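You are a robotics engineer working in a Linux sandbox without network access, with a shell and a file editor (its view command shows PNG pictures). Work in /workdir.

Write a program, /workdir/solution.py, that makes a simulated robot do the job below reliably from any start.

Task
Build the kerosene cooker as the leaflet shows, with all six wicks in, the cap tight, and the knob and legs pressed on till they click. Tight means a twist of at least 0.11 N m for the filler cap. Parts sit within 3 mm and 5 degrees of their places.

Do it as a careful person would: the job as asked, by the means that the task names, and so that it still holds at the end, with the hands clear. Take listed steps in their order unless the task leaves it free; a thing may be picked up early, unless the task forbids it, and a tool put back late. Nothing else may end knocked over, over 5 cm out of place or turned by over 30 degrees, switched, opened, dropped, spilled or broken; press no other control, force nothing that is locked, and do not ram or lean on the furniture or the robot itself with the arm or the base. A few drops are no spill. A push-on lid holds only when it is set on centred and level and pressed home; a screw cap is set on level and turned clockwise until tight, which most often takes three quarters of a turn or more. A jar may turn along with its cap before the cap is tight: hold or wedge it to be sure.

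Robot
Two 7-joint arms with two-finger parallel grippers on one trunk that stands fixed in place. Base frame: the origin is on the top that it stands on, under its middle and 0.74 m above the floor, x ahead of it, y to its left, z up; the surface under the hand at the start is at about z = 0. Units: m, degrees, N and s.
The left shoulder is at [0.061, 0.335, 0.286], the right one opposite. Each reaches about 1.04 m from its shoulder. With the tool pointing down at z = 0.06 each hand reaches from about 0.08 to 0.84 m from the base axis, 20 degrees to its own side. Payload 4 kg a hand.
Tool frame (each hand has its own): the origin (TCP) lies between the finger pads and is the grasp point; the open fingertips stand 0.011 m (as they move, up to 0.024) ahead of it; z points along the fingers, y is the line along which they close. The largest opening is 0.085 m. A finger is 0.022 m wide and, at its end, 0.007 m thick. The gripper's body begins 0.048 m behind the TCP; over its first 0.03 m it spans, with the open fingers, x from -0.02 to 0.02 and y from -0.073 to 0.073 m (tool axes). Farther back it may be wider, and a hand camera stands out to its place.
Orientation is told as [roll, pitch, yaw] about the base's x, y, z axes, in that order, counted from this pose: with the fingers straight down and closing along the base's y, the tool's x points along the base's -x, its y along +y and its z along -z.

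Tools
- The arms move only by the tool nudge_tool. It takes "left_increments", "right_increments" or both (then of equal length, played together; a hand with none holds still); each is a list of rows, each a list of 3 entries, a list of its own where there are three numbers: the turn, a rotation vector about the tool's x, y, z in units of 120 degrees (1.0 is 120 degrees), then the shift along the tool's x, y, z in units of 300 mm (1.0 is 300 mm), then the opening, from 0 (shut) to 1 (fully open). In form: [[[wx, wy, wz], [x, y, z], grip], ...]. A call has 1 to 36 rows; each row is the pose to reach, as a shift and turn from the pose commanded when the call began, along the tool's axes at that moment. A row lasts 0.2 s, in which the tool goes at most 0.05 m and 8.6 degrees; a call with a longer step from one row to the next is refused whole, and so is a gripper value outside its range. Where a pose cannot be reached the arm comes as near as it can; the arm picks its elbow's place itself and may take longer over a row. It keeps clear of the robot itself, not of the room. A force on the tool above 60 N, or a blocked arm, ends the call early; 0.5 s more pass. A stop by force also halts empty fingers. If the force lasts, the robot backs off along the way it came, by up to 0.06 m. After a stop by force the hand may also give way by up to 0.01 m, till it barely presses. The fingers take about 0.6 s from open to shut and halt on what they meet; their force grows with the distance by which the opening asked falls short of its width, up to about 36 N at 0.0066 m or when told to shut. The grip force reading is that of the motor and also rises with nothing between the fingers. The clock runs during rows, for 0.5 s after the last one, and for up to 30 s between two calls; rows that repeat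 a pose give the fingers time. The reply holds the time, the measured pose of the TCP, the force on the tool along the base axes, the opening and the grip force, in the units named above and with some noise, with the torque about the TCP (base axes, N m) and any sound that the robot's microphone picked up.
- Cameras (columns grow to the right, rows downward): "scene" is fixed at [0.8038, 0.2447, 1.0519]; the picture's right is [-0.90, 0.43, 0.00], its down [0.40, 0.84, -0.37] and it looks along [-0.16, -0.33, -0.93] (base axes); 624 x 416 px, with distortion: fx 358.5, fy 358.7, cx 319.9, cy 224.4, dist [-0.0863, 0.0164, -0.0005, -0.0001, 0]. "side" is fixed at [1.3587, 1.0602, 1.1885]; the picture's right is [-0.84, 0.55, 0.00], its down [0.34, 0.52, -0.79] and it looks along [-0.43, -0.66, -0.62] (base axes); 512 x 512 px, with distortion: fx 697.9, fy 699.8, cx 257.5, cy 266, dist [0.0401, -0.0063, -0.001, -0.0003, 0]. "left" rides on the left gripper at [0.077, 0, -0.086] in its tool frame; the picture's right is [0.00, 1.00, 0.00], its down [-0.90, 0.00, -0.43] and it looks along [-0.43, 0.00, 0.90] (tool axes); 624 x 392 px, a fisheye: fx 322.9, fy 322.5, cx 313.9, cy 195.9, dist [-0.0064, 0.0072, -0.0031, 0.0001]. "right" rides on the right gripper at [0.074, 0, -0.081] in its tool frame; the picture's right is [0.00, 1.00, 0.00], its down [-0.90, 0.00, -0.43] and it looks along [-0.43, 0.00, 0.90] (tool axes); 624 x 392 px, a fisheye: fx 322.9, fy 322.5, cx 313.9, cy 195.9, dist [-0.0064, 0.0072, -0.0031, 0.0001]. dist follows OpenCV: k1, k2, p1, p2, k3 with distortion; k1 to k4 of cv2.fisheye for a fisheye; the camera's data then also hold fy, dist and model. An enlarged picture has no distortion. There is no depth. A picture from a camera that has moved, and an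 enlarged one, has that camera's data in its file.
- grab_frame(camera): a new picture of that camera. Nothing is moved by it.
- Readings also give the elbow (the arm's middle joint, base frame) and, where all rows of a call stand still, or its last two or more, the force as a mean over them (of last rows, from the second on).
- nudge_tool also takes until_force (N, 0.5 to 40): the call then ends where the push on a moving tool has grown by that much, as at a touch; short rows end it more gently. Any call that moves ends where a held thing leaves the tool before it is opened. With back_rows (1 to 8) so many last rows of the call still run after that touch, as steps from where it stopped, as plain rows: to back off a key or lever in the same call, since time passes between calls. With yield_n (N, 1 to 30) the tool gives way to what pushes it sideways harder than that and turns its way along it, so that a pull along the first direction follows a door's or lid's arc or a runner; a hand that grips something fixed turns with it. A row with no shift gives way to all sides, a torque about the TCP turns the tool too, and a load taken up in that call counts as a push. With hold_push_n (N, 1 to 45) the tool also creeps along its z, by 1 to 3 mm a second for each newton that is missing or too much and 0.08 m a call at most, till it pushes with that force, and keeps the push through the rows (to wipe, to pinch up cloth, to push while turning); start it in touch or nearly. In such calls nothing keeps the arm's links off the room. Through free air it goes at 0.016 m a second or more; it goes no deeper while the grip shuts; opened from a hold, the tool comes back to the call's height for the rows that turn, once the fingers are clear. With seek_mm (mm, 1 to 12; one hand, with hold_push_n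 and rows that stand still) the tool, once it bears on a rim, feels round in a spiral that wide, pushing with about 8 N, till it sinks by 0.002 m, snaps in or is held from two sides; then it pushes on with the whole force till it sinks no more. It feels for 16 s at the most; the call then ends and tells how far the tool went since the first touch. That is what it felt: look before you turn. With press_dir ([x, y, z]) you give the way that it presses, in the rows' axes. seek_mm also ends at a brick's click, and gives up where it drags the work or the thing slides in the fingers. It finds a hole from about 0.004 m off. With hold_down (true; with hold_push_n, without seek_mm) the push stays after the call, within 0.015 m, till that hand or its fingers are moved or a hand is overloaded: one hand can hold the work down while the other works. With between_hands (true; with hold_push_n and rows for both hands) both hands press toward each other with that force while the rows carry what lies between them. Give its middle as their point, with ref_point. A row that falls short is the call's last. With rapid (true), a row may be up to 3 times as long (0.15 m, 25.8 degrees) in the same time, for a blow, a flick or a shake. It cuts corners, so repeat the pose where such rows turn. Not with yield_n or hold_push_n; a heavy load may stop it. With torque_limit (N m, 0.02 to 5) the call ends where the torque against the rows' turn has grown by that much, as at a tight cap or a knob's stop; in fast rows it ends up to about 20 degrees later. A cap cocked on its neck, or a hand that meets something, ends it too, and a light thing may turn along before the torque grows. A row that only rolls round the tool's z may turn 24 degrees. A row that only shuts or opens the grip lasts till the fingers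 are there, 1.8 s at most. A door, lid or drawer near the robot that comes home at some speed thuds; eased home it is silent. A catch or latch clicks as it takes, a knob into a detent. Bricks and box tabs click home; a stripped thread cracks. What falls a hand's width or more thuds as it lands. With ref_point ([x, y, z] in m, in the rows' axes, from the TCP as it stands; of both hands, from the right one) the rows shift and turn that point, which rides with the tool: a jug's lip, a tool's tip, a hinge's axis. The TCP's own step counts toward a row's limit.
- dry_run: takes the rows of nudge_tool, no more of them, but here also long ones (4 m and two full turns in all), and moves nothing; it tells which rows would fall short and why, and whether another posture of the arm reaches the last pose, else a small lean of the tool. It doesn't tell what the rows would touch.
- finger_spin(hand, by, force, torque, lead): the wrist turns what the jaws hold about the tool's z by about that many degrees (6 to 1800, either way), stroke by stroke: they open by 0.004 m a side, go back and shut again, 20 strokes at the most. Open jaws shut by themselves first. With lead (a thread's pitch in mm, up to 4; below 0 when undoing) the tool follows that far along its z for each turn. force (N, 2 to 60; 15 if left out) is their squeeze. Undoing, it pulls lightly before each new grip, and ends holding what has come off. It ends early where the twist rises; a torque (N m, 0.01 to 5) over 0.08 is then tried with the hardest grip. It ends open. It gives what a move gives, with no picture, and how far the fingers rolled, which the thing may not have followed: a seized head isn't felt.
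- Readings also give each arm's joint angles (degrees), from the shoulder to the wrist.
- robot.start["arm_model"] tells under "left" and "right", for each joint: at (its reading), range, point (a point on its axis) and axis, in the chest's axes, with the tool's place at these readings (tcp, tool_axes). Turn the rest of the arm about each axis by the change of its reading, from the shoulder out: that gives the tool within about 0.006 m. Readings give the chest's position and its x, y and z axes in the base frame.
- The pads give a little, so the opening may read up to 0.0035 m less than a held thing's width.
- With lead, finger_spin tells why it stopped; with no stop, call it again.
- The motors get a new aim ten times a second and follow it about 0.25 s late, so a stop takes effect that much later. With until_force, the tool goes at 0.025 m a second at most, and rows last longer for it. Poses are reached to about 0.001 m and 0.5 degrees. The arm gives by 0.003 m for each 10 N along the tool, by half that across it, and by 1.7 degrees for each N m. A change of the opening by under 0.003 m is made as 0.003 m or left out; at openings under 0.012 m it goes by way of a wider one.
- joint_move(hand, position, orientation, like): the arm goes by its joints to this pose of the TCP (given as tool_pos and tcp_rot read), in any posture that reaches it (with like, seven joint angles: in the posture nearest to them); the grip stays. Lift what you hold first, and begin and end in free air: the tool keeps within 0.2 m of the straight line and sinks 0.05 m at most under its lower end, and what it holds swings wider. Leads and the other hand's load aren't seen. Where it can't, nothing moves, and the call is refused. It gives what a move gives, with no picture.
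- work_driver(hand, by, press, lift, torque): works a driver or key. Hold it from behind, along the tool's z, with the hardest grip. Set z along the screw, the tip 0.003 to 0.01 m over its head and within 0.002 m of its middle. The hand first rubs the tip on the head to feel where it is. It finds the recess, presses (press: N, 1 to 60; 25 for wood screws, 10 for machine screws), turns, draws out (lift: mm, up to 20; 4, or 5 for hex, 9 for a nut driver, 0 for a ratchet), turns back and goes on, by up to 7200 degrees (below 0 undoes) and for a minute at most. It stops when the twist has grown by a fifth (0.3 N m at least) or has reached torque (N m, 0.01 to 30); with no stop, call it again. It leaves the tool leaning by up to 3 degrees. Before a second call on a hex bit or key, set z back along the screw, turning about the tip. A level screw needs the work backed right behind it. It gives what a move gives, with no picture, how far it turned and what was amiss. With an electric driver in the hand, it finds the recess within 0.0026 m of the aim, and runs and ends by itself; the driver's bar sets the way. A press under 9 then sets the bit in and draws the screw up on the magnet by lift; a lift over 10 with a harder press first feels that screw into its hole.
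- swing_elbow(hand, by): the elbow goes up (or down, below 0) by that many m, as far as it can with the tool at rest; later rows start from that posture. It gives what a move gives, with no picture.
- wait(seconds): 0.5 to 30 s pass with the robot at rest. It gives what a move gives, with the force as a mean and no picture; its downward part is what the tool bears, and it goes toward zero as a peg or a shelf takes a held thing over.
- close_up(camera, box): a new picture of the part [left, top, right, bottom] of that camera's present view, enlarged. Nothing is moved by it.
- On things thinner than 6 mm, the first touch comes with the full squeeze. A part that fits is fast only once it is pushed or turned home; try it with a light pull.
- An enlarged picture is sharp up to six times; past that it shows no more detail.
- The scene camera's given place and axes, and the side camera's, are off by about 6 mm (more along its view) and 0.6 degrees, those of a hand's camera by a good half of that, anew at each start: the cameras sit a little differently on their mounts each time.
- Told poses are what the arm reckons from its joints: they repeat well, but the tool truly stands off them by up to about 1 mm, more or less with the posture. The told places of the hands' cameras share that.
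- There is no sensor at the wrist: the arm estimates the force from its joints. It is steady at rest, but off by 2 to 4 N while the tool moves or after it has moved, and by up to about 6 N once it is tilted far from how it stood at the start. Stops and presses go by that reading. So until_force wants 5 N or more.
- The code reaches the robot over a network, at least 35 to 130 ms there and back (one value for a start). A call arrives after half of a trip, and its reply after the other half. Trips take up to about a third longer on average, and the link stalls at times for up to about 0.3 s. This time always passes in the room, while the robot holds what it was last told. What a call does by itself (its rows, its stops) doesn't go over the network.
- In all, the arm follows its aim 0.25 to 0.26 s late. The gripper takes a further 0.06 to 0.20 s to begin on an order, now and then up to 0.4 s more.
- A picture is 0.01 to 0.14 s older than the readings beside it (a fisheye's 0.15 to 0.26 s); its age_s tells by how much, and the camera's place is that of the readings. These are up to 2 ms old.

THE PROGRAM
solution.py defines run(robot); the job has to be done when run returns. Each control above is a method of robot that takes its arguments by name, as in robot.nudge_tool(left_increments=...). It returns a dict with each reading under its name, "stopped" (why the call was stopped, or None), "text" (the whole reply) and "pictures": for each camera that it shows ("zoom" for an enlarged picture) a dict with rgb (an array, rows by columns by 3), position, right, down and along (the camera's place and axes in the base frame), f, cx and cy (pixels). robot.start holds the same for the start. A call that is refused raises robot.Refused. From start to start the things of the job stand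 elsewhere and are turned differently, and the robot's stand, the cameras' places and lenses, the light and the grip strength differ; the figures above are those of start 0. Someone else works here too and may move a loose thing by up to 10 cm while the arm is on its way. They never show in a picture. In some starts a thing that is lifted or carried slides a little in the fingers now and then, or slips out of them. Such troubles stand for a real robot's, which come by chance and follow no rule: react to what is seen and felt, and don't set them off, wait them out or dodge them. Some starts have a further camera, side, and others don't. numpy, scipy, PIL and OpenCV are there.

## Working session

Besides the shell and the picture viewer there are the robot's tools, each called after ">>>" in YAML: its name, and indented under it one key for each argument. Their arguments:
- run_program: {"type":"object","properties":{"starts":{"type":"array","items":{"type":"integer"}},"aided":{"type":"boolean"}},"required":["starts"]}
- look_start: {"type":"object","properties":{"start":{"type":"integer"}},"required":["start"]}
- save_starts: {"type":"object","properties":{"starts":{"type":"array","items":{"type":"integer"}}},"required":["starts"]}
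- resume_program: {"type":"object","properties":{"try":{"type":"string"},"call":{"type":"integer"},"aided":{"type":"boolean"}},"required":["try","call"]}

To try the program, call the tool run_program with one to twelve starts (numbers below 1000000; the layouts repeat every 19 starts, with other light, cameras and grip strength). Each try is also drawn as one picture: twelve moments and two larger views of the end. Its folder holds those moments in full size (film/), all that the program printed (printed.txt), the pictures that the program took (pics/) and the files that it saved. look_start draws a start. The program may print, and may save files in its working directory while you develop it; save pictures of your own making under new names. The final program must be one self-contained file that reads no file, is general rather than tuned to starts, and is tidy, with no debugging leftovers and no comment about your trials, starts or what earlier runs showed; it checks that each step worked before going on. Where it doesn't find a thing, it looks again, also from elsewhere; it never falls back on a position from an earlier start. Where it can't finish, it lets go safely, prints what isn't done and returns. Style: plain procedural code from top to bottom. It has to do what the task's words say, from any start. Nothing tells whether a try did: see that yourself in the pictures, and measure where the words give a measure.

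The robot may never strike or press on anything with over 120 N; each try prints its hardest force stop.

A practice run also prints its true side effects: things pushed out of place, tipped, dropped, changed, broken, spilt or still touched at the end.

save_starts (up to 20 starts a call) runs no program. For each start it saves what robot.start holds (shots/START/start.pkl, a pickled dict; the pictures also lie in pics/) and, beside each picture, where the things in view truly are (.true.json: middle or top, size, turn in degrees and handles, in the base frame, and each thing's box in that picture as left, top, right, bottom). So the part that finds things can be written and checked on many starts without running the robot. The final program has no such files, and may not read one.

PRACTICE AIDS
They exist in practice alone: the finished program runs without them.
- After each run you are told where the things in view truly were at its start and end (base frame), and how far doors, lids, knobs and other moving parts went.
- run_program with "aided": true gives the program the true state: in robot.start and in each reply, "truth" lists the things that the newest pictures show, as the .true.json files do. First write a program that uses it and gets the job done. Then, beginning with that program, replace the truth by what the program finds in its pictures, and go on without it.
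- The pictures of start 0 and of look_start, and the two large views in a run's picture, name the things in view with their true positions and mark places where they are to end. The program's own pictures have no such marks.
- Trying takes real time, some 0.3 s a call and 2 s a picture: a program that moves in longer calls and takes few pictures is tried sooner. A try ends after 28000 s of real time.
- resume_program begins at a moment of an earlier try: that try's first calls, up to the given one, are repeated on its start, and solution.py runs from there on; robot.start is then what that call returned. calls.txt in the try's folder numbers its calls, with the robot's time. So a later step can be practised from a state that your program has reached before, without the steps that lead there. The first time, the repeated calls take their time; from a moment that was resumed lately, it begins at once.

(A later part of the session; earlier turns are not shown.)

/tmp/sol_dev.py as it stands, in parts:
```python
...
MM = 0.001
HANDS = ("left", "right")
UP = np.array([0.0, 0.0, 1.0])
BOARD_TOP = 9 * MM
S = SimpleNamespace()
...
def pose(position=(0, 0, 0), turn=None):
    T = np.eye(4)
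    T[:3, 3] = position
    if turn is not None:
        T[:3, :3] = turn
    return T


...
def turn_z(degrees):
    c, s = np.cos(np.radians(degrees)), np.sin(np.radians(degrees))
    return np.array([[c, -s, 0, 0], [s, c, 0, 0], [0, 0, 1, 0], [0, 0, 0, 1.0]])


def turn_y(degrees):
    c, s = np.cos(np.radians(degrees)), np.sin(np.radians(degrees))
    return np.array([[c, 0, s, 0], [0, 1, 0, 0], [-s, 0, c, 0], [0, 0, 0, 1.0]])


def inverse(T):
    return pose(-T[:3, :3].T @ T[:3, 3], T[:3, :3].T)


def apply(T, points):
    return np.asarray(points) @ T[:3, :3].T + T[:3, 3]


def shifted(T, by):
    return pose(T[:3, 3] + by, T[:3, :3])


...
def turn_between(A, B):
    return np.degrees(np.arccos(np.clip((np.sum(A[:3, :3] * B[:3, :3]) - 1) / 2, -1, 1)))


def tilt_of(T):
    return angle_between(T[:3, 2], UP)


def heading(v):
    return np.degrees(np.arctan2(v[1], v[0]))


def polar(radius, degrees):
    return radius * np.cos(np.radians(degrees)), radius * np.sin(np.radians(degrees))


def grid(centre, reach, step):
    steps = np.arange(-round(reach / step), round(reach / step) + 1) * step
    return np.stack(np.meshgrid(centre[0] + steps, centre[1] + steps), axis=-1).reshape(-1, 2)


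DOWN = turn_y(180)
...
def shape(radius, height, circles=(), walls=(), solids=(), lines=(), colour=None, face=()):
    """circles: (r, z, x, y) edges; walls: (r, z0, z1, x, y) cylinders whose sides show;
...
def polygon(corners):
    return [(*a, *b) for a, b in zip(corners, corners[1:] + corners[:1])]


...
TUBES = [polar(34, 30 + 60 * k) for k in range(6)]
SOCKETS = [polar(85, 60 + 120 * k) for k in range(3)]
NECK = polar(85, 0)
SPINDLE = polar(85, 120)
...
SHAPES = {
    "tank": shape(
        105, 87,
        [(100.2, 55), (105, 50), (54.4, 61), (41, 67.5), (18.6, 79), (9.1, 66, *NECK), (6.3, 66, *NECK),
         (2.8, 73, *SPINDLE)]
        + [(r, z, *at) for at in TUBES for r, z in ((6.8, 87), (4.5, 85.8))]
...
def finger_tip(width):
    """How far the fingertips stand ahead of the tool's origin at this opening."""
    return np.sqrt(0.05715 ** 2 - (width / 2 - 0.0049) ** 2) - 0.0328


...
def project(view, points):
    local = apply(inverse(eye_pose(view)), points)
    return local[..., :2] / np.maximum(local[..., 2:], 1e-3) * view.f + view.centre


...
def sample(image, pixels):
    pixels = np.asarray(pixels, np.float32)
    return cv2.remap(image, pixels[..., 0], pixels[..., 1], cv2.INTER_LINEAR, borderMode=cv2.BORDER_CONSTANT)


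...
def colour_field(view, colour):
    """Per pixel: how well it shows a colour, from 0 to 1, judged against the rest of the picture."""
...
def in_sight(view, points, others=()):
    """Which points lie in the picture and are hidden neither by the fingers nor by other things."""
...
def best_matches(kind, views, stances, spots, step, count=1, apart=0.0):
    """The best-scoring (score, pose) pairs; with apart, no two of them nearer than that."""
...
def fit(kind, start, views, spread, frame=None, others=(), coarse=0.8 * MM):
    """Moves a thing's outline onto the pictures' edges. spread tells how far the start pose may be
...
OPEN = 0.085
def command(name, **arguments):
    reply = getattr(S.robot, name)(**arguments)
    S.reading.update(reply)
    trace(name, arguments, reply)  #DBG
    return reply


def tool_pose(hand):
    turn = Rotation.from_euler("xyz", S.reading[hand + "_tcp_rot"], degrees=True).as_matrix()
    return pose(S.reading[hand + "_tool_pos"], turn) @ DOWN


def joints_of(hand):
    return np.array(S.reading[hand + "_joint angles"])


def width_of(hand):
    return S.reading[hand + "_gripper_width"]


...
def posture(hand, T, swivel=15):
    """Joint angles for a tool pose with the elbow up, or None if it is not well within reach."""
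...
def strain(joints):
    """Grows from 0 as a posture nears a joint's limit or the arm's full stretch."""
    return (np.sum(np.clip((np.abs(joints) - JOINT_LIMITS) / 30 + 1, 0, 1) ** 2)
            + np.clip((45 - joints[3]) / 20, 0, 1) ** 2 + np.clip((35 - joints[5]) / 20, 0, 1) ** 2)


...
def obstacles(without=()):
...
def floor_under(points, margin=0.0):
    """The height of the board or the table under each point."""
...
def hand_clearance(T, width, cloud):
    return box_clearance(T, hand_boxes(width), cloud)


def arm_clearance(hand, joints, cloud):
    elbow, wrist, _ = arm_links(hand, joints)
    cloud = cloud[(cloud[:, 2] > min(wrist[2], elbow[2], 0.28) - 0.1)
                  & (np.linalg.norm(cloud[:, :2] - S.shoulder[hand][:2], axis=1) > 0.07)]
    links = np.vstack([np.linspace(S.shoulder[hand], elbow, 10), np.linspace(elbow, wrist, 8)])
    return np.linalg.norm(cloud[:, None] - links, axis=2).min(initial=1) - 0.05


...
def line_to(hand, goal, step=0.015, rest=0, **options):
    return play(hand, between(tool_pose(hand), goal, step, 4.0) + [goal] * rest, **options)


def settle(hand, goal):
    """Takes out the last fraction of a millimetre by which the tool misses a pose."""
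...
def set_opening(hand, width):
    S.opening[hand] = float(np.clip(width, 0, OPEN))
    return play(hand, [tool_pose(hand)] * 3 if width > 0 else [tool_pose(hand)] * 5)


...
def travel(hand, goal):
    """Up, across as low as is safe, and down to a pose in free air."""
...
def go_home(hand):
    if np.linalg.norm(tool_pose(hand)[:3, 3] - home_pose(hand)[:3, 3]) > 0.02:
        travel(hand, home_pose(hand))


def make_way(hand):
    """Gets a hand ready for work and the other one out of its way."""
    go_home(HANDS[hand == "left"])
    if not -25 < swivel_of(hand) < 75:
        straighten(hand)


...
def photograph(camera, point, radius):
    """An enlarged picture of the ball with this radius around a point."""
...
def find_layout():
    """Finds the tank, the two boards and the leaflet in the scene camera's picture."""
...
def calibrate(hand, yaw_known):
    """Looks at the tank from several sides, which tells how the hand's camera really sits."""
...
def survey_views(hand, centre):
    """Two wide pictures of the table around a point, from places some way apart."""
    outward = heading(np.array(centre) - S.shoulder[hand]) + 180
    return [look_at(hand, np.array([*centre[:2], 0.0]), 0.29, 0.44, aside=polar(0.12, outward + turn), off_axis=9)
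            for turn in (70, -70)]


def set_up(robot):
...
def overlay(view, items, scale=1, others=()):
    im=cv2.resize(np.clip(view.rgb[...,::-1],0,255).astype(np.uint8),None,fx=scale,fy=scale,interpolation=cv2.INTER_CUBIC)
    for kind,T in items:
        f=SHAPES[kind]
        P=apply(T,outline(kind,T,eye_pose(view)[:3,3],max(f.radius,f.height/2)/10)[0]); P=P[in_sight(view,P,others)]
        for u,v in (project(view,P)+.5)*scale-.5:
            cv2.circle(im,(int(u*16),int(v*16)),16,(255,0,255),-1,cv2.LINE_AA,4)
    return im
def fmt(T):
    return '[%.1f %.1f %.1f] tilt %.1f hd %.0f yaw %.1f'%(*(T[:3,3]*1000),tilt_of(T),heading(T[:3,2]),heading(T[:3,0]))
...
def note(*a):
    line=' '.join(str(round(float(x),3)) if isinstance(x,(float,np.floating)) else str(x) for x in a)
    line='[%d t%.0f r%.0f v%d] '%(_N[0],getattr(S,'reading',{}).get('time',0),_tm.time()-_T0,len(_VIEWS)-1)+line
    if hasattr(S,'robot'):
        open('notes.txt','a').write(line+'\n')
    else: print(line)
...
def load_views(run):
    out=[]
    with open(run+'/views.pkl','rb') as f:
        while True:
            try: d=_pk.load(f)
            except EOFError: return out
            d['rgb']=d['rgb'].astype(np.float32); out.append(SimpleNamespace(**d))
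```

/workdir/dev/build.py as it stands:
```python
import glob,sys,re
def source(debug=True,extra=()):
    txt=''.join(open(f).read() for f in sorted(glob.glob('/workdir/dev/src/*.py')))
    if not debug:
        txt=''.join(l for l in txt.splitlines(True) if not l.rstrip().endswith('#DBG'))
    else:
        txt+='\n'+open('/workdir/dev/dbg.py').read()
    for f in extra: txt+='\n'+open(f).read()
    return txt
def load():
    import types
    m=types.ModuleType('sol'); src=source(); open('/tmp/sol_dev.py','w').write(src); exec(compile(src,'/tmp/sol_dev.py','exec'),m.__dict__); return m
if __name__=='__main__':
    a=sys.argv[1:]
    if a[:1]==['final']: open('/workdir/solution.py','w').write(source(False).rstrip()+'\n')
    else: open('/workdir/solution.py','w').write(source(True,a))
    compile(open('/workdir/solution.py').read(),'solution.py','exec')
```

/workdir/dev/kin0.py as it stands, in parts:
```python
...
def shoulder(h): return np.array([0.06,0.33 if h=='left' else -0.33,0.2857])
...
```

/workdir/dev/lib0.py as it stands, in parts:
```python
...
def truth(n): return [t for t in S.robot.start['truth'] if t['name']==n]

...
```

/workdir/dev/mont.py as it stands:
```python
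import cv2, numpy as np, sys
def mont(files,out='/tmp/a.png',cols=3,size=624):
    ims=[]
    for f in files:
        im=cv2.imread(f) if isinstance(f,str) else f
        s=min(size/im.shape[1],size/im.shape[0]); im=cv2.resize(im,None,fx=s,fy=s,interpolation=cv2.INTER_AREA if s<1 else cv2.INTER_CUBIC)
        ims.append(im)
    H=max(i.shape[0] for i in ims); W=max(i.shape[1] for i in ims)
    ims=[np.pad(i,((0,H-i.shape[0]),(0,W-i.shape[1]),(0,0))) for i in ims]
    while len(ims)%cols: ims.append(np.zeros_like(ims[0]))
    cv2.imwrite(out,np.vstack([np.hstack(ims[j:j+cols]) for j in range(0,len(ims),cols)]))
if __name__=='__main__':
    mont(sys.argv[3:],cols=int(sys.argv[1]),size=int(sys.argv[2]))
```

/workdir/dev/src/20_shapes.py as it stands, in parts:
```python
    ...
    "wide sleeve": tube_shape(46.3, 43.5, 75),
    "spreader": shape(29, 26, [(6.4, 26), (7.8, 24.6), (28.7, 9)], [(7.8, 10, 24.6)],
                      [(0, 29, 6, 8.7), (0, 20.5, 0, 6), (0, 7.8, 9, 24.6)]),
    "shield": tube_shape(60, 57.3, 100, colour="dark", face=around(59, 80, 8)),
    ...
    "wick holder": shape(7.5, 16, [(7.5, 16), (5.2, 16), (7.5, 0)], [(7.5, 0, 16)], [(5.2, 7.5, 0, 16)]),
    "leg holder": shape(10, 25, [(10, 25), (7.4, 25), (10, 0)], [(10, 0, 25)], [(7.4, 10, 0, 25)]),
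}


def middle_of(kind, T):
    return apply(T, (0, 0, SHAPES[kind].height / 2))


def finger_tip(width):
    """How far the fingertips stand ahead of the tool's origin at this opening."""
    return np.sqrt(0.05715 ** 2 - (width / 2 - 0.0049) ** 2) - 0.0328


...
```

View /tmp/a.png

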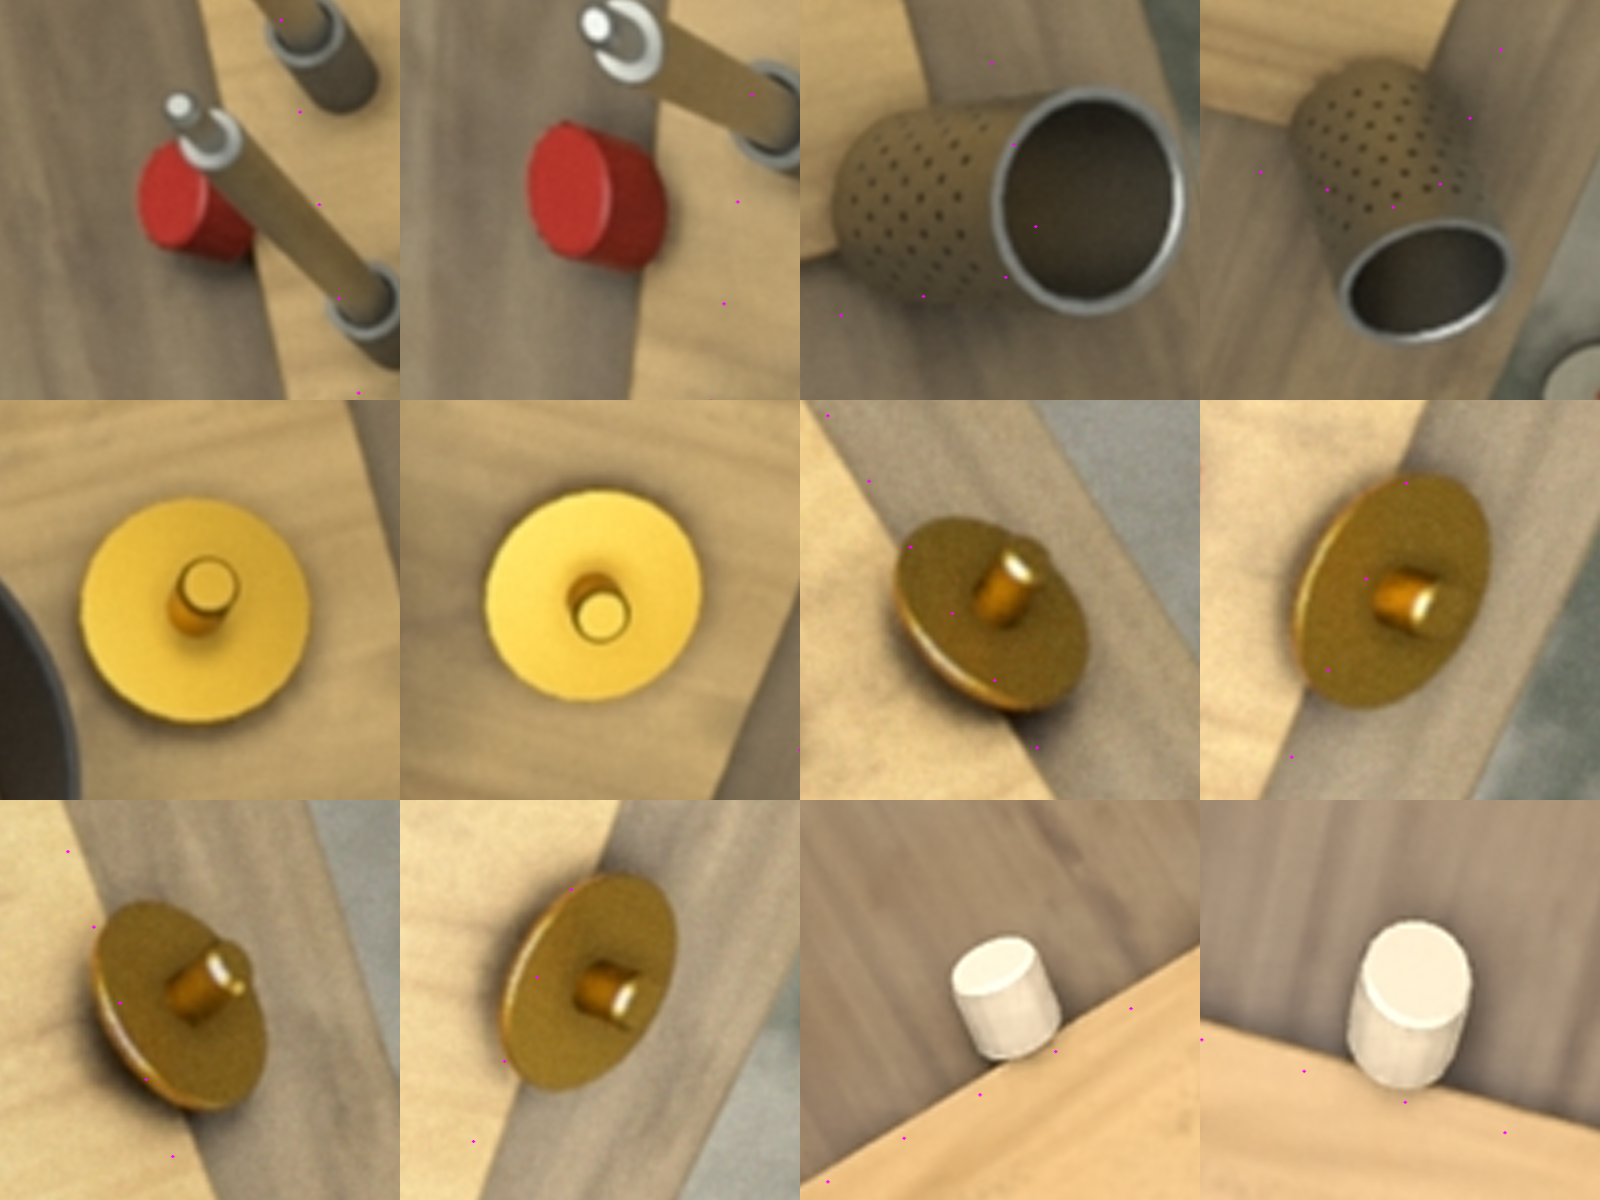

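```bash
cd /workdir/dev && cat > t10.py <<'E'
import build,sys,time,glob; globals().update(build.load().__dict__)
from mont import mont
sys.path.insert(0,'/workdir'); from tools_truth import truth
S.held={}
def circle(views,r,c):
    best=[]
    for rr in r:
      for dz in (-3,0,3):
        SHAPES['c']=shape(rr,0.1,[(rr,0)])
        T,q=fit('c',pose(c+UP*dz*MM),views,(3,3,4,.1,.1,.1),coarse=1.2*MM); best.append((q,rr,np.round(T[:3,3]*1000,1)))
    return sorted(best,key=lambda b:-b[0])[:3]
for r in ('009_start2','009_start9','009_start11','009_start12','007_start17'):
    V=load_views('/workdir/runs/'+r); S.things=dict(V[-1].things); S.mount_error=V[-1].mount_error
    t=[t for t in truth(int(r.split('start')[1])%19) if t['name']=='flame spreader'][0]
    c=np.array(t['centre'])
    print(r,c,circle(V[11:13],[28,28.5,29,29.5],c-UP*.002),'\n   ',circle(V[11:13],[6,6.5,7,7.5,8],c+UP*.013))
    for hand,vs in (('left',V[5:7]),('right',V[11:13])):
        B=S.things[hand+' board'][1]
        s,T=best_matches('board',vs,[pose(turn=B[:3,:3])@turn_z(a) for a in np.arange(-5,5.1,1)],grid(B[:2,3],0.035,0.003),0.003)[0]
        res=[]
        for a,b in ((150,140),(150,135),(150,145),(145,140),(155,140)):
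            SHAPES['b']=shape(205,9,lines=polygon([(a,b,9),(-a,b,9),(-a,-b,9),(a,-b,9)]))
            U,q=fit('b',T,vs,(3,3,.5,.1,.1,1),coarse=2*MM); res.append(round(q,2))
        print('  ',hand,fmt(B),'->',round(s,2),fmt(T),res)
E
python3 t10.py
```

```text
009_start2 [ 0.65  -0.359  0.022] [(0.927072190136694, 28.5, array([ 648.4, -359.4,   19.2])), (0.9270380735827829, 28.5, array([ 648.4, -359.4,   19.2])), (0.9270135599804458, 28.5, array([ 648.5, -359.4,   19.1]))] 
    [(0.8391938839210726, 6, array([ 648.7, -359.3,   33.8])), (0.8324727436407423, 6, array([ 648.9, -359.2,   33.5])), (0.8009529749785719, 7, array([ 648.9, -359.4,   37.7]))]
   left [564.0 259.0 0.0] tilt 0.0 hd 0 yaw -178.4 -> 0.81 [546.0 274.0 0.0] tilt 0.0 hd 0 yaw -178.4 [0.87, 0.71, 0.61, 0.66, 0.68]
   right [574.0 -325.0 0.0] tilt 0.0 hd 0 yaw 177.6 -> 0.49 [556.0 -310.0 0.0] tilt 0.0 hd 0 yaw 178.6 [0.68, 0.62, 0.46, 0.52, 0.49]
009_start9 [ 0.624 -0.261  0.022] [(0.9097093503189426, 28.5, array([ 621.9, -258.5,   19.2])), (0.9096424480849615, 28.5, array([ 622. , -258.5,   19.2])), (0.9095277704917196, 28.5, array([ 622. , -258.5,   19.2]))] 
    [(0.8202664452088583, 6, array([ 621.9, -259.1,   35.3])), (0.7988503237759333, 6, array([ 622.1, -259.2,   35.4])), (0.7926654085343944, 6.5, array([ 622.9, -259.2,   35.3]))]
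   left [504.0 315.0 0.0] tilt 0.0 hd 0 yaw -6.9 -> 0.68 [516.0 306.0 0.0] tilt 0.0 hd 0 yaw -6.9 [0.82, 0.64, 0.63, 0.63, 0.66]
   right [504.0 -320.0 0.0] tilt 0.0 hd 0 yaw 3.1 -> 0.36 [519.0 -317.0 0.0] tilt 0.0 hd 0 yaw 4.1 [0.68, 0.59, 0.45, 0.52, 0.5]
009_start11 [ 0.694 -0.248  0.022] [(0.8989594363108458, 28.5, array([ 694.8, -247.1,   17.8])), (0.8988093525328309, 28.5, array([ 694.8, -247.1,   17.7])), (0.898799182770044, 28.5, array([ 694.8, -247.1,   17.8]))] 
    [(0.8817396496771968, 6, array([ 695. , -247.3,   32.6])), (0.879211457829851, 6, array([ 695. , -247.3,   32.6])), (0.8788490908287879, 6, array([ 695. , -247.3,   32.6]))]
   left [547.0 318.0 0.0] tilt 0.0 hd 0 yaw -179.2 -> 0.71 [556.0 324.0 0.0] tilt 0.0 hd 0 yaw -178.2 [0.89, 0.71, 0.58, 0.65, 0.67]
   right [550.0 -268.0 0.0] tilt 0.0 hd 0 yaw -179.2 -> 0.43 [565.0 -262.0 0.0] tilt 0.0 hd 0 yaw -179.2 [0.68, 0.6, 0.48, 0.52, 0.53]
009_start12 [ 0.615 -0.238  0.022] [(0.7660201383750557, 28.5, array([ 616.8, -238.2,   17.4])), (0.7658072268951965, 28.5, array([ 616.8, -238.2,   17.4])), (0.7654580620043299, 28.5, array([ 616.8, -238.2,   17.3]))] 
    [(0.8526603122831066, 6, array([ 616.7, -238.1,   32.5])), (0.8525524161514438, 6, array([ 616.7, -238.1,   32.5])), (0.8524894813482857, 6, array([ 616.7, -238.1,   32.5]))]
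   left [541.0 282.0 0.0] tilt 0.0 hd 0 yaw -178.4 -> 0.64 [532.0 291.0 0.0] tilt 0.0 hd 0 yaw -178.4 [0.72, 0.63, 0.6, 0.55, 0.55]
   right [513.0 -297.0 0.0] tilt 0.0 hd 0 yaw -178.4 -> 0.38 [507.0 -294.0 0.0] tilt 0.0 hd 0 yaw -179.4 [0.67, 0.49, 0.42, 0.52, 0.49]
007_start17 [ 0.645 -0.209  0.022] [(0.8444376664314791, 28.5, array([ 646.2, -208.8,   20.6])), (0.8442123174681502, 28.5, array([ 646.2, -208.8,   20.6])), (0.8441713106027829, 28.5, array([ 646.2, -208.8,   20.6]))] 
    [(0.7884047239459062, 6, array([ 646.3, -208.6,   35. ])), (0.7865392379887945, 6, array([ 646.2, -208.6,   35.1])), (0.756515760759545, 6, array([ 645.4, -209.5,   37.1]))]
   left [499.0 374.0 0.0] tilt 0.0 hd 0 yaw 178.0 -> 0.8 [502.0 362.0 0.0] tilt 0.0 hd 0 yaw 177.0 [0.8, 0.61, 0.59, 0.66, 0.69]
   right [534.0 -231.0 0.0] tilt 0.0 hd 0 yaw -172.0 -> 0.43 [534.0 -240.0 0.0] tilt 0.0 hd 0 yaw -173.0 [0.68, 0.58, 0.48, 0.49, 0.49]
```

```bash
cd /workdir && python3 - <<'E'
p='dev/src/20_shapes.py'
s=open(p).read()
s=s.replace('''    "spreader": shape(29, 26, [(6.4, 26), (7.8, 24.6), (28.7, 9)], [(7.8, 10, 24.6)],
                      [(0, 29, 6, 8.7), (0, 20.5, 0, 6), (0, 7.8, 9, 24.6)]),''','''    "spreader": shape(29, 26, [(6, 26), (7, 25), (28.7, 10)], [(7, 11, 25)],
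                      [(0, 29, 7, 9.7), (0, 20.5, 0, 7), (0, 7, 10, 25)]),''')
s=s.replace('''    "leg holder": shape(10, 25, [(10, 25), (7.4, 25), (10, 0)], [(10, 0, 25)], [(7.4, 10, 0, 25)]),
}
''','''    "leg holder": shape(10, 25, [(10, 25), (7.4, 25), (10, 0)], [(10, 0, 25)], [(7.4, 10, 0, 25)]),
}
ROWS = {"wick": 40 * (np.arange(6) - 2.5), "leg": 70 * (np.arange(3) - 1.0)}
SHAPES["wick row"] = shape(
    45, 40, [(r, z, 0, y) for y in ROWS["wick"] for r, z in ((3.8, 40), (7.5, 16))],
    [(r, z0, z1, 0, y) for y in ROWS["wick"] for r, z0, z1 in ((4, 16, 40), (7.5, 0, 16))],
    [(0, 7.5, 0, 16, 0, y) for y in ROWS["wick"]])
SHAPES["leg row"] = shape(
    45, 40, [(r, z, 0, y) for y in ROWS["leg"] for r, z in ((6, 108), (10, 25))],
    [(r, z0, z1, 0, y) for y in ROWS["leg"] for r, z0, z1 in ((6, 25, 108), (10, 0, 25))],
    [(0, 10, 0, 25, 0, y) for y in ROWS["leg"]])
''')
open(p,'w').write(s)
E
cat > dev/src/60_find.py <<'E'

# ---------------------------------------------------------------- finding the parts

CAN_LIE = ("cap", "knob", "wick", "leg", "small sleeve", "wide sleeve", "shield")
CAN_FLIP = ("cap", "knob", "spreader", "ring")


def others_than(*names):
    carried = [held.name for held in S.held.values()]
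    return [(kind, T) for name, (kind, T) in S.things.items()
            if name not in names and name not in carried and len(SHAPES[kind].solids)]


def resting_ways(kind, spots, turn_step):
    """The ways a thing can rest with its middle over these spots, as (stances, spots, penalty):
    upright, upside down, on its side and tipped over a board's edge."""
    form, ways = SHAPES[kind], []
    points = np.c_[spots, np.zeros(len(spots))]
    spins = [turn_z(a) for a in np.arange(0, 120 if kind == "ring" else 1, turn_step / 2)]
    for level, chosen in ((BOARD_TOP, floor_under(points, 0.004) > 0), (0, floor_under(points, -0.004) == 0)):
        floor = pose(UP * level)
        ways.append(([floor @ spin for spin in spins], chosen, 0))
        if kind in CAN_FLIP:
            ways.append(([floor @ pose(UP * form.height) @ turn_y(180) @ spin for spin in spins], chosen,
                         0.02 if kind in CAN_LIE else 0.12))
        if kind in CAN_LIE:
            ways.append(([floor @ pose(UP * form.radius) @ turn_z(a) @ turn_y(90)
                          for a in np.arange(0, 360, turn_step)], chosen, 0.02))
    foot = {"spreader": 0.0205, "ring": 0.077}.get(kind, form.radius)
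    for board_kind, board in S.things.values():
        for side in range(4 if board_kind == "board" and foot > BOARD_TOP else 0):
            edge = board @ turn_z(90 * side)
            out, along = apply(inverse(edge), points)[:, :2].T
            out, along = out - (0.15, 0.14)[side % 2], np.abs(along) - (0.14, 0.15)[side % 2]
            tips = [turn_z(heading(edge[:3, 0]) + a) @ pose(UP * BOARD_TOP / k)
                    @ turn_y(np.degrees(np.arcsin(BOARD_TOP / foot / k)))
                    for a in ((0,) if kind == "ring" else (-40, -20, 0, 20, 40)) for k in (1.0, 1.35, 1.8)]
            ways.append(([tip @ spin for tip in tips for spin in spins],
                         (out > -0.012) & (out < foot + 0.012) & (along < foot), 0.03))
    return [([shifted(T, -middle_of(kind, T) * (1, 1, 0)) for T in stances], spots[chosen], penalty)
            for stances, chosen, penalty in ways if chosen.any()]


def refit(name, kind, T, views, slack=3.0):
    """Measures a resting thing anew, starting from a pose that is right to about slack mm."""
    form = SHAPES[kind]
    swing = np.degrees(slack * MM / max(form.radius, form.height / 2))
    frame = pose(middle_of(kind, T)) @ turn_z(heading(T[:3, 2]))
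    if min(tilt_of(T) % 90, -tilt_of(T) % 90) < 1.5:
        spread = (slack, slack, 0.4, 0.2, 0.2, swing)
    else:
        spread = (slack, slack, slack / 2, swing / 2, swing / 2, swing)
    return fit(kind, T, views, spread, frame, others_than(name), coarse=slack / 2.5 * MM)


def shade_of(kind, T, views, others):
    """How well a thing in this pose shows its colour, from 0 to 1."""
    form, shades = SHAPES[kind], []
    for view in views if form.colour else ():
        points = apply(T, form.face)
        points = points[in_sight(view, points, others)]
        shades += list(sample(colour_field(view, form.colour), project(view, points)[None])[0]) if len(points) else []
    return np.mean(shades) if shades else 0.5


def best_ways(kind, views, spots, step, count=1, upright=False):
    """The best rough (score, penalty, pose) matches for each way of resting, best first."""
    form = SHAPES[kind]
    turn_step = 360 / np.clip(round(2.5 * max(form.radius, form.height / 2) / step), 12, 36)
    rough = [(score - penalty, penalty, T) for stances, chosen, penalty in resting_ways(kind, spots, turn_step)
             if not (upright and penalty)
             for score, T in best_matches(kind, views, stances, chosen, step, count, 0.02)]
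    return sorted(rough, key=lambda match: -match[0])


def settle_on(name, kind, views, near, reach, step):
    """Tries every way of resting close to a point. Returns the best score and pose."""
    others, found = others_than(name), []
    rough = best_ways(kind, views, grid(near, reach, step), step)
    for first, penalty, T in [match for match in rough[:4] if match[0] > 0.6 * rough[0][0]] or rough[:1]:
        T, share = refit(name, kind, T, views, 1.5 * step / MM)
        found.append((0.75 * share + 0.25 * first + 0.3 * (shade_of(kind, T, views, others) - 0.7) - penalty, T))
        note("   cand", kind, first, share, shade_of(kind, T, views, others), found[-1][0], fmt(T)) if getattr(S, "verbose", 0) else 0  #DBG
    return max(found, key=lambda match: match[0])


def search(name, kind, views, centre, reach):
    """The likeliest pose of a thing in wide pictures of the table around a point, with its score."""
    form = SHAPES[kind]
    step = np.clip(form.radius / 8, 0.003, 0.006)
    spots = grid(centre, reach, step)
    for other, T in others_than(name):
        if other != "ring" and tilt_of(T) < 45 and form.radius + SHAPES[other].radius > 0.015:
            spots = spots[np.linalg.norm(spots - T[:2, 3], axis=1) > SHAPES[other].radius + 0.5 * form.radius]
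    rough = best_ways(kind, views, spots, step, 2, upright=True)
    if form.radius < 0.04 or rough[0][0] < 0.35:
        rough = best_ways(kind, views, spots, step, 2)
    places = []
    for score, _, T in rough:
        middle = middle_of(kind, T)
        if score > 0.55 * rough[0][0] and all(np.linalg.norm(middle - other) > 0.02 for other in places):
            places.append(middle)
    return max((settle_on(name, kind, views, place, 3 * step, step / 2) for place in places[:3] or [centre]),
               key=lambda match: match[0])


def survey_board(hand, views, row, kinds):
    """Notes where a board, its row of holders and the parts on and around it stand."""
    board = S.things[hand + " board"][1]
    board = best_matches("board", views, [pose(turn=board[:3, :3]) @ turn_z(a) for a in range(-5, 6)],
                         grid(board[:2, 3], 0.04, 0.003), 0.003)[0][1]
    board = fit("board", board, views, (3, 3, 0.1, 0.05, 0.05, 1), coarse=2 * MM)[0]
    S.things[hand + " board"] = ("board", board)
    score, T = best_matches(row + " row", views, [pose(UP * BOARD_TOP, board[:3, :3]) @ turn_z(a) for a in (0, 90)],
                            grid(board[:2, 3], 0.17, 0.002), 0.002)[0]
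    T, share = fit(row + " row", T, views, (2, 2, 0.3, 0.1, 0.1, 1.5), coarse=1.2 * MM)
    note(row, score, share, fmt(inverse(board) @ T))  #DBG
    for k, y in enumerate(ROWS[row]):
        place = pose(apply(T, (0, y * MM, 0)) * (1, 1, 0) + UP * BOARD_TOP)
        S.things[f"{row} {k + 1}"], S.things[f"{row} holder {k + 1}"] = (row, place), (row + " holder", place)
    for kind in kinds:
        score, T = search(kind, kind, views, board[:2, 3], 0.26)
        note(kind, score, fmt(T))  #DBG
        if score > 0.35:
            S.things[kind] = (kind, T)

E
cat > dev/t8.py <<'E'
import build,sys,time,glob; M=build.load(); globals().update(M.__dict__)
from mont import mont
NAMES={'shield':'heat shield','wide sleeve':'wide flame sleeve','small sleeve':'small flame sleeve','spreader':'flame spreader','cap':'filler cap','knob':'wick knob','ring':'pan ring'}
sys.path.insert(0,'/workdir'); from tools_truth import truth
S.held={}; S.verbose=len(sys.argv)==2
log=[]
if not S.verbose: M.note=lambda *a: log.append(a)
ims=[]
for r in sys.argv[1:]:
    V=load_views('/workdir/runs/'+r); S.things={k:v for k,v in V[12].things.items() if k in('tank','left board','right board','leaflet')}; S.mount_error=V[12].mount_error
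    TR=truth(int(r.split('start')[1])%19); tr={t['name']:t for t in TR}
    t=time.time(); log.clear()
    for hand,vs,row,kinds in (('left',V[5:7],'wick',['ring','knob']),('right',V[11:13],'leg',['shield','wide sleeve','small sleeve','spreader','cap'])):
        survey_board(hand,vs,row,kinds)
        ims.append(overlay(vs[0],list(S.things.values())))
    out=r+' %.0fs'%(time.time()-t)
    for a in log:
        k=a[0]
        if k in NAMES:
            if k not in S.things: out+=' | %s MISSING %.2f'%(k,a[1]); continue
            T=S.things[k][1]; e=np.linalg.norm(middle_of(k,T)-tr[NAMES[k]]['centre'])*1000
            out+=' | %s %.2f e%.0f'%(k[:6],a[1],e)+(' t%.0f/%s'%(tilt_of(T),tr[NAMES[k]].get('tilt')) if tilt_of(T)>2 or tr[NAMES[k]].get('tilt') else '')
        elif k in ROWS: out+=' | %s %.2f %s'%(k,a[2],a[3].split(']')[0]+']')
    print(out,flush=True)
mont(ims,cols=4,size=480)
E
cd dev && (python3 t8.py 009_start2 009_start9 009_start11 009_start12 > /tmp/o1 & python3 t8.py 009_start13 009_start15 007_start1 007_start17 > /tmp/o2; wait; cat /tmp/o1 /tmp/o2)
```

```text
009_start2 20s | wick 0.55 [-114.2 0.2 9.2] | ring 0.67 e10 | knob 0.78 e1 t90/90 | leg 0.59 [117.8 -0.9 9.2] | shield 0.83 e1 | wide s 0.73 e1 | small  0.52 e2 t17/16 | spread 0.73 e2 | cap 0.83 e2 t28/29
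009_start9 17s | wick 0.46 [114.6 -0.4 8.9] | ring 0.60 e8 | knob 0.85 e1 | leg 0.60 [-118.3 0.3 9.1] | shield 0.89 e2 | wide s 0.77 e3 | small  0.76 e3 | spread 0.73 e3 | cap 0.93 e4 t180/180
009_start11 18s | wick 0.58 [-114.4 0.3 9.1] | ring 0.67 e10 | knob 0.88 e2 t23/28 | leg 0.56 [118.6 0.4 9.0] | shield 0.92 e1 | wide s 0.77 e2 | small  0.73 e2 | spread 0.71 e1 | cap 0.96 e2
009_start12 17s | wick 0.54 [-114.2 0.5 9.4] | ring 0.53 e9 | knob 0.80 e1 | leg 0.55 [118.7 -0.3 8.9] | shield 0.88 e1 t7/7 | wide s 0.64 e1 | small  0.73 e1 | spread 0.61 e2 | cap 0.79 e1
009_start13 19s | wick 0.49 [114.2 -0.3 9.1] | ring 0.65 e8 | knob 0.64 e2 t90/90 | leg 0.53 [-118.2 0.4 9.3] | shield 0.79 e1 | wide s 0.73 e1 | small  0.71 e1 | spread 0.56 e1 t20/22 | cap 0.91 e2
009_start15 20s | wick 0.48 [-114.0 0.2 9.0] | ring 0.57 e9 | knob 0.88 e1 | leg 0.55 [118.3 -0.0 9.1] | shield 0.87 e2 | wide s 0.74 e2 | small  0.73 e3 | spread 0.59 e3 t25/26 | cap 0.85 e3 t27/30
007_start1 19s | wick 0.53 [-114.6 -0.2 8.9] | ring 0.54 e9 | knob 0.79 e1 | leg 0.55 [119.0 -0.2 8.9] | shield 0.87 e1 | wide s 0.68 e2 | small  0.74 e1 | spread 0.47 e8 t180/28 | cap 0.91 e3
007_start17 18s | wick 0.47 [-114.5 -0.3 9.1] | ring 0.50 e9 | knob 0.88 e1 | leg 0.54 [118.2 -0.2 9.3] | shield 0.79 e1 | wide s 0.74 e1 | small  0.50 e2 t90/90 | spread 0.63 e2 | cap 0.86 e1 t180/180
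```

```bash
cd /workdir && cat > dev/src/70_grips.py <<'E'

# ---------------------------------------------------------------- choosing a grip

def pinch(place, lean, thickness, reach=0.0):
    """A grip whose fingertips stand reach mm beyond a place on a thing, leaning about the closing line."""
    tool = place @ turn_y(lean) @ DOWN @ pose(UP * (reach * MM - finger_tip(thickness * MM)))
    return SimpleNamespace(tool=tool, lean=lean, thickness=thickness * MM, upright=True)


def round_grips(radius, low):
    """Grips across a round thing that keep the fingers above the height low; the steep ones also
    keep them off the table when the thing lies on its side."""
    grips = []
    for lean in (0, 15, -15, 28, -28, 50, 56, 61) + ((-33, -40) if radius > 10 else ()):
        cos, sin = polar(1, abs(lean))
        reach = min(radius / 3, 4) if abs(lean) < 30 else min((radius - 1.6 - 11 * cos) / sin, 6)
        grips.append(pinch(pose(UP * (low + reach * cos + 11 * sin) * MM), lean, 2 * radius, reach))
    return grips


def both_ends(grips, height):
    turned = [SimpleNamespace(**vars(grip)) for grip in grips]
    for grip in turned:
        grip.tool, grip.upright = pose(UP * height * MM) @ turn_y(180) @ grip.tool, False
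    return grips + turned


def wall_grips(radius, low, thickness, turns):
    return [pinch(pose(np.array([radius, 0, low + 11 * np.sin(np.radians(abs(lean)))]) * MM) @ turn_z(turn),
                  lean, thickness) for turn in turns for lean in (0, 12, -12, 22, -22)]


GRIPS = {"cap": both_ends(round_grips(13.1, 2.6), 17), "knob": both_ends(round_grips(11.4, 2.6), 18),
         "wick": round_grips(4, 28), "leg": round_grips(6, 80), "small sleeve": round_grips(24.3, 42),
         "spreader": round_grips(7, 12)[:5], "wide sleeve": wall_grips(44.3, 60, 4, (90, -90)),
         "shield": wall_grips(58.2, 83, 3.7, (90, -90)), "ring": wall_grips(47, 7, 5, (0, 180))}
HOVER = 0.055


def spins_of(kind):
    return [turn_z(a) for a in range(0, 360, 120 if kind == "ring" else 15)]


def level_sideways(kind, T):
    """The same pose of a round thing, spun about its axis till its y axis is level."""
    if kind == "ring":
        return T
    return pose(T[:3, 3]) @ turn_z(heading(T[:3, 2]) if 1 < tilt_of(T) < 179 else 0) @ turn_y(tilt_of(T))


def usable(hand, tools, width, cloud, rise):
    """Those tool poses that the hand can come down to from rise above, as (cost, pose, joints)."""
    options = []
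    near = cloud[np.linalg.norm(cloud[:, :2] - tools[0][:2, 3], axis=1) < 0.45]
    for T in tools:
        joints = posture(hand, T) if abs(T[2, 1]) < 0.2 and T[2, 2] < -0.45 else None
        high = None if joints is None else posture(hand, shifted(T, UP * rise))
        if high is None:
            continue
        gap, floor = hand_clearance(T, width, near)
        if gap < 1.5 * MM or floor < 0.8 * MM or arm_clearance(hand, joints, cloud) < 0.015:
            continue
        gap = min(gap, *(hand_clearance(shifted(T, UP * up), width, near)[0] for up in (0.02, 0.045)))
        if gap > 1.5 * MM:
            options.append((max(strain(joints), strain(high)) + 2.5 * max(0, 1 - gap / 0.008) ** 2
                            + 4 * abs(T[2, 1]), T, joints))
    return options


def plan_move(name, T, goals, grips, rise, hands=HANDS):
    """The easiest way to take a thing from the pose T to one of the goals, or None."""
    kind, cloud, best = S.things[name][0], obstacles([name]), None
    T = level_sideways(kind, T)
    for hand in sorted(hands, key=lambda hand: np.linalg.norm(S.shoulder[hand] - T[:3, 3])):
        now = joints_of(hand)
        for grip in sorted(grips, key=lambda grip: abs(grip.lean)):
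            base = min(abs(grip.lean), 33) / 18 + 1.5 * (hand not in S.calibrated)
            if best and base + 0.5 > best.cost:
                break
            for play in (0.013, 0.007):
                width = min(grip.thickness + play, OPEN)
                picks = usable(hand, [T @ spin @ grip.tool for spin in spins_of(kind)], width, cloud, HOVER)
                if picks:
                    break
            places = picks and usable(hand, [goal @ grip.tool for goal in goals], grip.thickness + 0.007, cloud, rise)
            for pick_cost, pick, first in picks:
                for place_cost, place, last in places:
                    cost = (base + pick_cost + place_cost + 100 * (0.013 - play)
                            + (np.abs(first - now).max() + np.abs(last - first).max()) / 200)
                    if not best or cost < best.cost:
                        best = SimpleNamespace(cost=cost, hand=hand, grip=grip, width=width, pick=pick, place=place)
    return best

E
cat > dev/src/80_work.py <<'E'

# ---------------------------------------------------------------- taking and putting

def keep_spin(kind, old, new):
    """The pose new, spun about its own axis to lie as close as it can to old."""
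    if kind == "ring":
        return min((new @ spin for spin in spins_of(kind)), key=lambda T: turn_between(T, old))
    M = new[:3, :3].T @ old[:3, :3]
    return new @ turn_z(heading([M[0, 0] + M[1, 1], M[1, 0] - M[0, 1]]))


def size_of(kind):
    return np.hypot(SHAPES[kind].radius, SHAPES[kind].height / 2)


def move_tank(T):
    """Notes the tank's new pose, and with it that of all that is on it."""
    change = T @ inverse(S.things["tank"][1])
    for name in ["tank"] + S.done:
        S.things[name] = (S.things[name][0], change @ S.things[name][1])


def take(name, plan):
    hand, (kind, expected) = plan.hand, S.things[name]
    make_way(hand)
    S.opening[hand] = plan.width
    travel(hand, shifted(plan.pick, UP * HOVER))
    view = photograph(hand, middle_of(kind, expected), size_of(kind) + 0.015)
    T, share = refit(name, kind, expected, [view], 3.0)
    note("take", name, hand, "lean", plan.grip.lean, "cost", plan.cost, share, fmt(T), np.round((T - expected)[:3, 3] / MM, 1))  #DBG
    T = keep_spin(kind, expected, T)
    S.things[name] = (kind, T)
    pick = T @ inverse(expected) @ plan.pick
    line_to(hand, shifted(pick, UP * (SHAPES[kind].height - apply(inverse(T), pick[:3, 3])[2] + 0.03)), rest=1)
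    line_to(hand, pick, 0.005, rest=1, until_force=10)
    settle(hand, pick)
    set_opening(hand, 0)
    note("gripped", width_of(hand) / MM, S.reading[hand + "_finger_force"])  #DBG
    held = inverse(tool_pose(hand)) @ T
    S.held[hand] = SimpleNamespace(name=name, kind=kind, pose=held, width=width_of(hand), grip=plan.grip)
    line_to(hand, shifted(tool_pose(hand), UP * 0.035), 0.008)


def measure_load(hand, view):
    held = S.held[hand]
    frame = view.tool @ pose(UP * 0.015)
    T, share = fit(held.kind, view.tool @ held.pose, [view], (2, 0.7, 1.5, 1, 3, 1), frame, coarse=1.2 * MM)
    note("load", share, fmt(T), "slid", np.round((inverse(view.tool) @ T - held.pose)[:3, 3] / MM, 1))  #DBG
    held.pose = inverse(view.tool) @ keep_spin(held.kind, view.tool @ held.pose, T)
    return share


def measure_place(hand, view, point):
    held, tank = S.held.get(hand), S.things["tank"][1]
    hiding = others_than("tank") + ([(held.kind, view.tool @ held.pose)] if held else [])
    T, share = fit("tank", tank, [view], (2, 2, 0.6, 0.1, 0.1, 0.5), pose(point), hiding, coarse=1.2 * MM)
    note("tank", share, fmt(T), np.round((T - tank)[:3, 3] / MM, 1))  #DBG
    move_tank(pose(T[:3, 3]) @ turn_z(heading(T[:3, 0])))
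    return share

E
cat > dev/e6.py <<'E'
def tr(name):
    return [(t['centre'],t.get('tilt')) for t in S.reading.get('truth',[]) if name in t['name']]
def put(name,xy,seat,entry,top,push=0):
    kind,T=S.things[name]
    seatT=pose(np.array([*xy,seat])*MM)
    goals=[S.things['tank'][1]@seatT@s for s in spins_of(kind)]
    grips=[g for g in GRIPS[kind] if g.upright and abs(g.lean)<(1 if kind=='cap' else 30)]
    plan=plan_move(name,T,goals,grips,(top-seat+14)*MM)
    if plan is None: note('no plan',name); return
    take(name,plan); hand=plan.hand; held=S.held[hand]
    want=plan.place@held.pose
    seatT=keep_spin(kind,inverse(S.things['tank'][1])@want,seatT)
    def tool_at(z): return S.things['tank'][1]@shifted(seatT,UP*(z-seat)*MM)@inverse(held.pose)
    travel(hand,tool_at(top+14))
    v=photograph(hand,apply(S.things['tank'][1],np.array([*xy,top+8+SHAPES[kind].height/MM/3])*MM),max(0.06,size_of(kind)+0.035))
    measure_load(hand,v); measure_place(hand,v,apply(S.things['tank'][1],np.array([*xy,entry])*MM))
    v=photograph(hand,middle_of(kind,tool_pose(hand)@held.pose),size_of(kind)+0.006)
    line_to(hand,tool_at(top+4),0.008,rest=1); 
    if top>entry+5: line_to(hand,tool_at(entry+4),0.005,rest=1,until_force=8)
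    settle(hand,tool_at(entry+4))
    def foot(): return apply(inverse(S.things['tank'][1]),(tool_pose(hand)@held.pose)[:3,3])/MM-(*xy,0)
    r=line_to(hand,tool_at(seat),0.0015,rest=1,until_force=8)
    note('lowered',np.round(foot(),1),r['stopped'],S.reading[hand+'_wrist_force'])
    if push:
        for f in (12,20,28,36):
            r=play(hand,[tool_pose(hand)]*8,hold_push_n=f)
            note('push',f,np.round(foot(),1),r['stopped'],S.reading[hand+'_wrist_force'],[k for k in r if not k.startswith(('left','right'))])
            if 'click' in r['text']: break
    if kind=='cap':
        for i in range(2):
            r=command('finger_spin',hand=hand,by=720,torque=0.2,lead=2.0)
            note('spin',np.round(foot(),1),r['stopped'],r['text'].replace('\n',' | ')[-400:])
    T=tool_pose(hand)@held.pose
    set_opening(hand,held.grip.thickness+0.007); del S.held[hand]
    S.things[name]=(kind,T); S.done.append(name)
    line_to(hand,shifted(tool_pose(hand),UP*0.06),0.012,rest=1)
    v=photograph(hand,middle_of(kind,T),size_of(kind)+0.025)
    U,q=fit(kind,T,[v],(1,1,5,2,2,1),None,others_than(name),coarse=2*MM)
    S.things[name]=(kind,U)
    note('placed',name,q,fmt(pose(-np.array([*xy,0])*MM)@inverse(S.things['tank'][1])@U),tr(kind.replace(' ',' flame ')) if kind!='wick' else '')
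def run(robot):
    set_up(robot); S.calibrated=HANDS
    for hand in HANDS: go_home(hand)
    find_layout()
    for hand,row,kinds in (('right','leg',['shield','wide sleeve','small sleeve','spreader','cap']),('left','wick',['ring','knob'])):
        calibrate(hand, hand=='left')
        survey_board(hand,survey_views(hand, S.things[hand+' board'][1][:3,3]),row,kinds)
    put('knob',SPINDLE,55,73,73,1)
    put('cap',NECK,55,66,66)
    for k in range(6): put('wick %d'%(k+1),TUBES[k],61,87,87)
    put('small sleeve',(0,0),66,79,104)
    put('wide sleeve',(0,0),59,68,134)
    put('spreader',(0,0),122,133,133)
    put('shield',(0,0),53,62,153)
    for k in range(3): put('leg %d'%(k+1),SOCKETS[k],54,70,70,1)
    z=np.mean([S.things['leg %d'%k][1][2,3] for k in (1,2,3)])/MM
    put('ring',(0,0),z+106,z+121,z+121)
    for hand in HANDS: go_home(hand)
    note('end')
E
python3 dev/build.py dev/e6.py
```

```text
(no output)
```

>>> run_program:
  starts: [8,3]
  aided: true

```text
start 8: the program ran to its end; ended at 677 s after 353 calls; force stops 1, the hardest at 60 N; side effects: none; picture: runs/010_start8/film.png
truly, at the start (base frame, m): cooker tank middle [0.537, 0.039, 0.044], turned 90.0 degrees; wick middle [0.676, 0.22, 0.029], turned 83.0 degrees; wick middle [0.681, 0.26, 0.029], turned 83.0 degrees; wick middle [0.686, 0.299, 0.029], turned 83.0 degrees; wick middle [0.691, 0.339, 0.029], turned 83.0 degrees; wick middle [0.695, 0.379, 0.029], turned 83.0 degrees; wick middle [0.7, 0.418, 0.029], turned 83.0 degrees; small flame sleeve middle [0.703, -0.351, 0.042], turned -104.0 degrees; wide flame sleeve middle [0.55, -0.217, 0.047], turned 91.0 degrees; heat shield middle [0.54, -0.379, 0.059], turned -167.0 degrees; flame spreader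 middle [0.704, -0.254, 0.022], turned 34.0 degrees; pan ring middle [0.538, 0.289, 0.023], turned 53.0 degrees; filler cap middle [0.71, -0.166, 0.018], turned -165.0 degrees; wick knob middle [0.458, 0.479, 0.018], turned -146.0 degrees; cooker leg middle [0.449, -0.345, 0.07], turned 91.0 degrees; cooker leg middle [0.448, -0.275, 0.07], turned 91.0 degrees
truly, at the end (base frame, m): cooker tank middle [0.537, 0.039, 0.044], turned 90.0 degrees; wick middle [0.567, 0.056, 0.087], turned 55.0 degrees; wick middle [0.516, 0.077, 0.078], turned 78.0 degrees; wick middle [0.472, 0.029, 0.059], turned 23.0 degrees; wick middle [0.507, 0.022, 0.087], turned 56.0 degrees; wick middle [0.505, -0.041, 0.059], turned 67.0 degrees; wick middle [0.567, 0.022, 0.087], turned 79.0 degrees; small flame sleeve middle [0.703, -0.351, 0.042], turned -104.0 degrees; wide flame sleeve middle [0.546, -0.126, 0.046], turned 91.0 degrees; heat shield middle [0.542, 0.055, 0.109], turned -97.0 degrees; flame spreader middle [0.535, 0.041, 0.093], turned 48.0 degrees; pan ring middle [0.527, 0.039, 0.175], turned 90.0 degrees; filler cap middle [0.621, 0.039, 0.066], turned -165.0 degrees; wick knob middle [0.494, 0.113, 0.071], turned -157.0 degrees; cooker leg middle [0.529, 0.081, 0.1], turned 153.0 degrees; cooker leg middle [0.452, 0.039, 0.116], turned 75.0 degrees

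start 3: the program ran to its end; ended at 724 s after 363 calls; force stops 0; side effects: none; picture: runs/010_start3/film.png
truly, at the start (base frame, m): cooker tank middle [0.528, -0.078, 0.044], turned 92.0 degrees; wick middle [0.695, 0.144, 0.029], turned 87.0 degrees; wick middle [0.697, 0.184, 0.029], turned 87.0 degrees; wick middle [0.699, 0.224, 0.029], turned 87.0 degrees; wick middle [0.701, 0.264, 0.029], turned 87.0 degrees; wick middle [0.703, 0.304, 0.029], turned 87.0 degrees; wick middle [0.705, 0.344, 0.029], turned 87.0 degrees; small flame sleeve middle [0.66, -0.417, 0.042], turned 12.0 degrees; wide flame sleeve middle [0.552, -0.268, 0.047], turned 90.0 degrees; heat shield middle [0.546, -0.416, 0.059], turned 90.0 degrees; flame spreader middle [0.701, -0.332, 0.022], turned -77.0 degrees; pan ring middle [0.565, 0.197, 0.023], turned 113.0 degrees; filler cap middle [0.7, -0.263, 0.018], turned -111.0 degrees; wick knob middle [0.669, 0.368, 0.018], turned -150.0 degrees; cooker leg middle [0.446, -0.419, 0.07], turned 90.0 degrees; cooker leg middle [0.446, -0.349, 0.07], turned 90.0 degrees
truly, at the end (base frame, m): cooker tank middle [0.529, -0.078, 0.044], turned 92.0 degrees; wick middle [0.56, -0.094, 0.087], turned 78.0 degrees; wick middle [0.529, -0.112, 0.087], turned 74.0 degrees; wick middle [0.499, -0.097, 0.087], turned 74.0 degrees; wick middle [0.498, -0.063, 0.087], turned 74.0 degrees; wick middle [0.527, -0.044, 0.087], turned 75.0 degrees; wick middle [0.557, -0.06, 0.087], turned 75.0 degrees; small flame sleeve middle [0.631, -0.399, 0.042], turned -13.0 degrees; wide flame sleeve middle [0.529, -0.079, 0.099], turned 79.0 degrees; heat shield middle [0.53, -0.078, 0.105], turned -145.0 degrees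; flame spreader middle [0.529, -0.079, 0.093], turned -63.0 degrees; pan ring middle [0.518, -0.079, 0.168], turned 92.0 degrees; filler cap middle [0.613, -0.076, 0.066], turned 3.0 degrees; wick knob middle [0.473, -0.013, 0.066], turned 124.0 degrees; cooker leg middle [0.574, -0.151, 0.116], turned 78.0 degrees; cooker leg middle [0.384, -0.176, 0.006], turned 64.0 degrees
```

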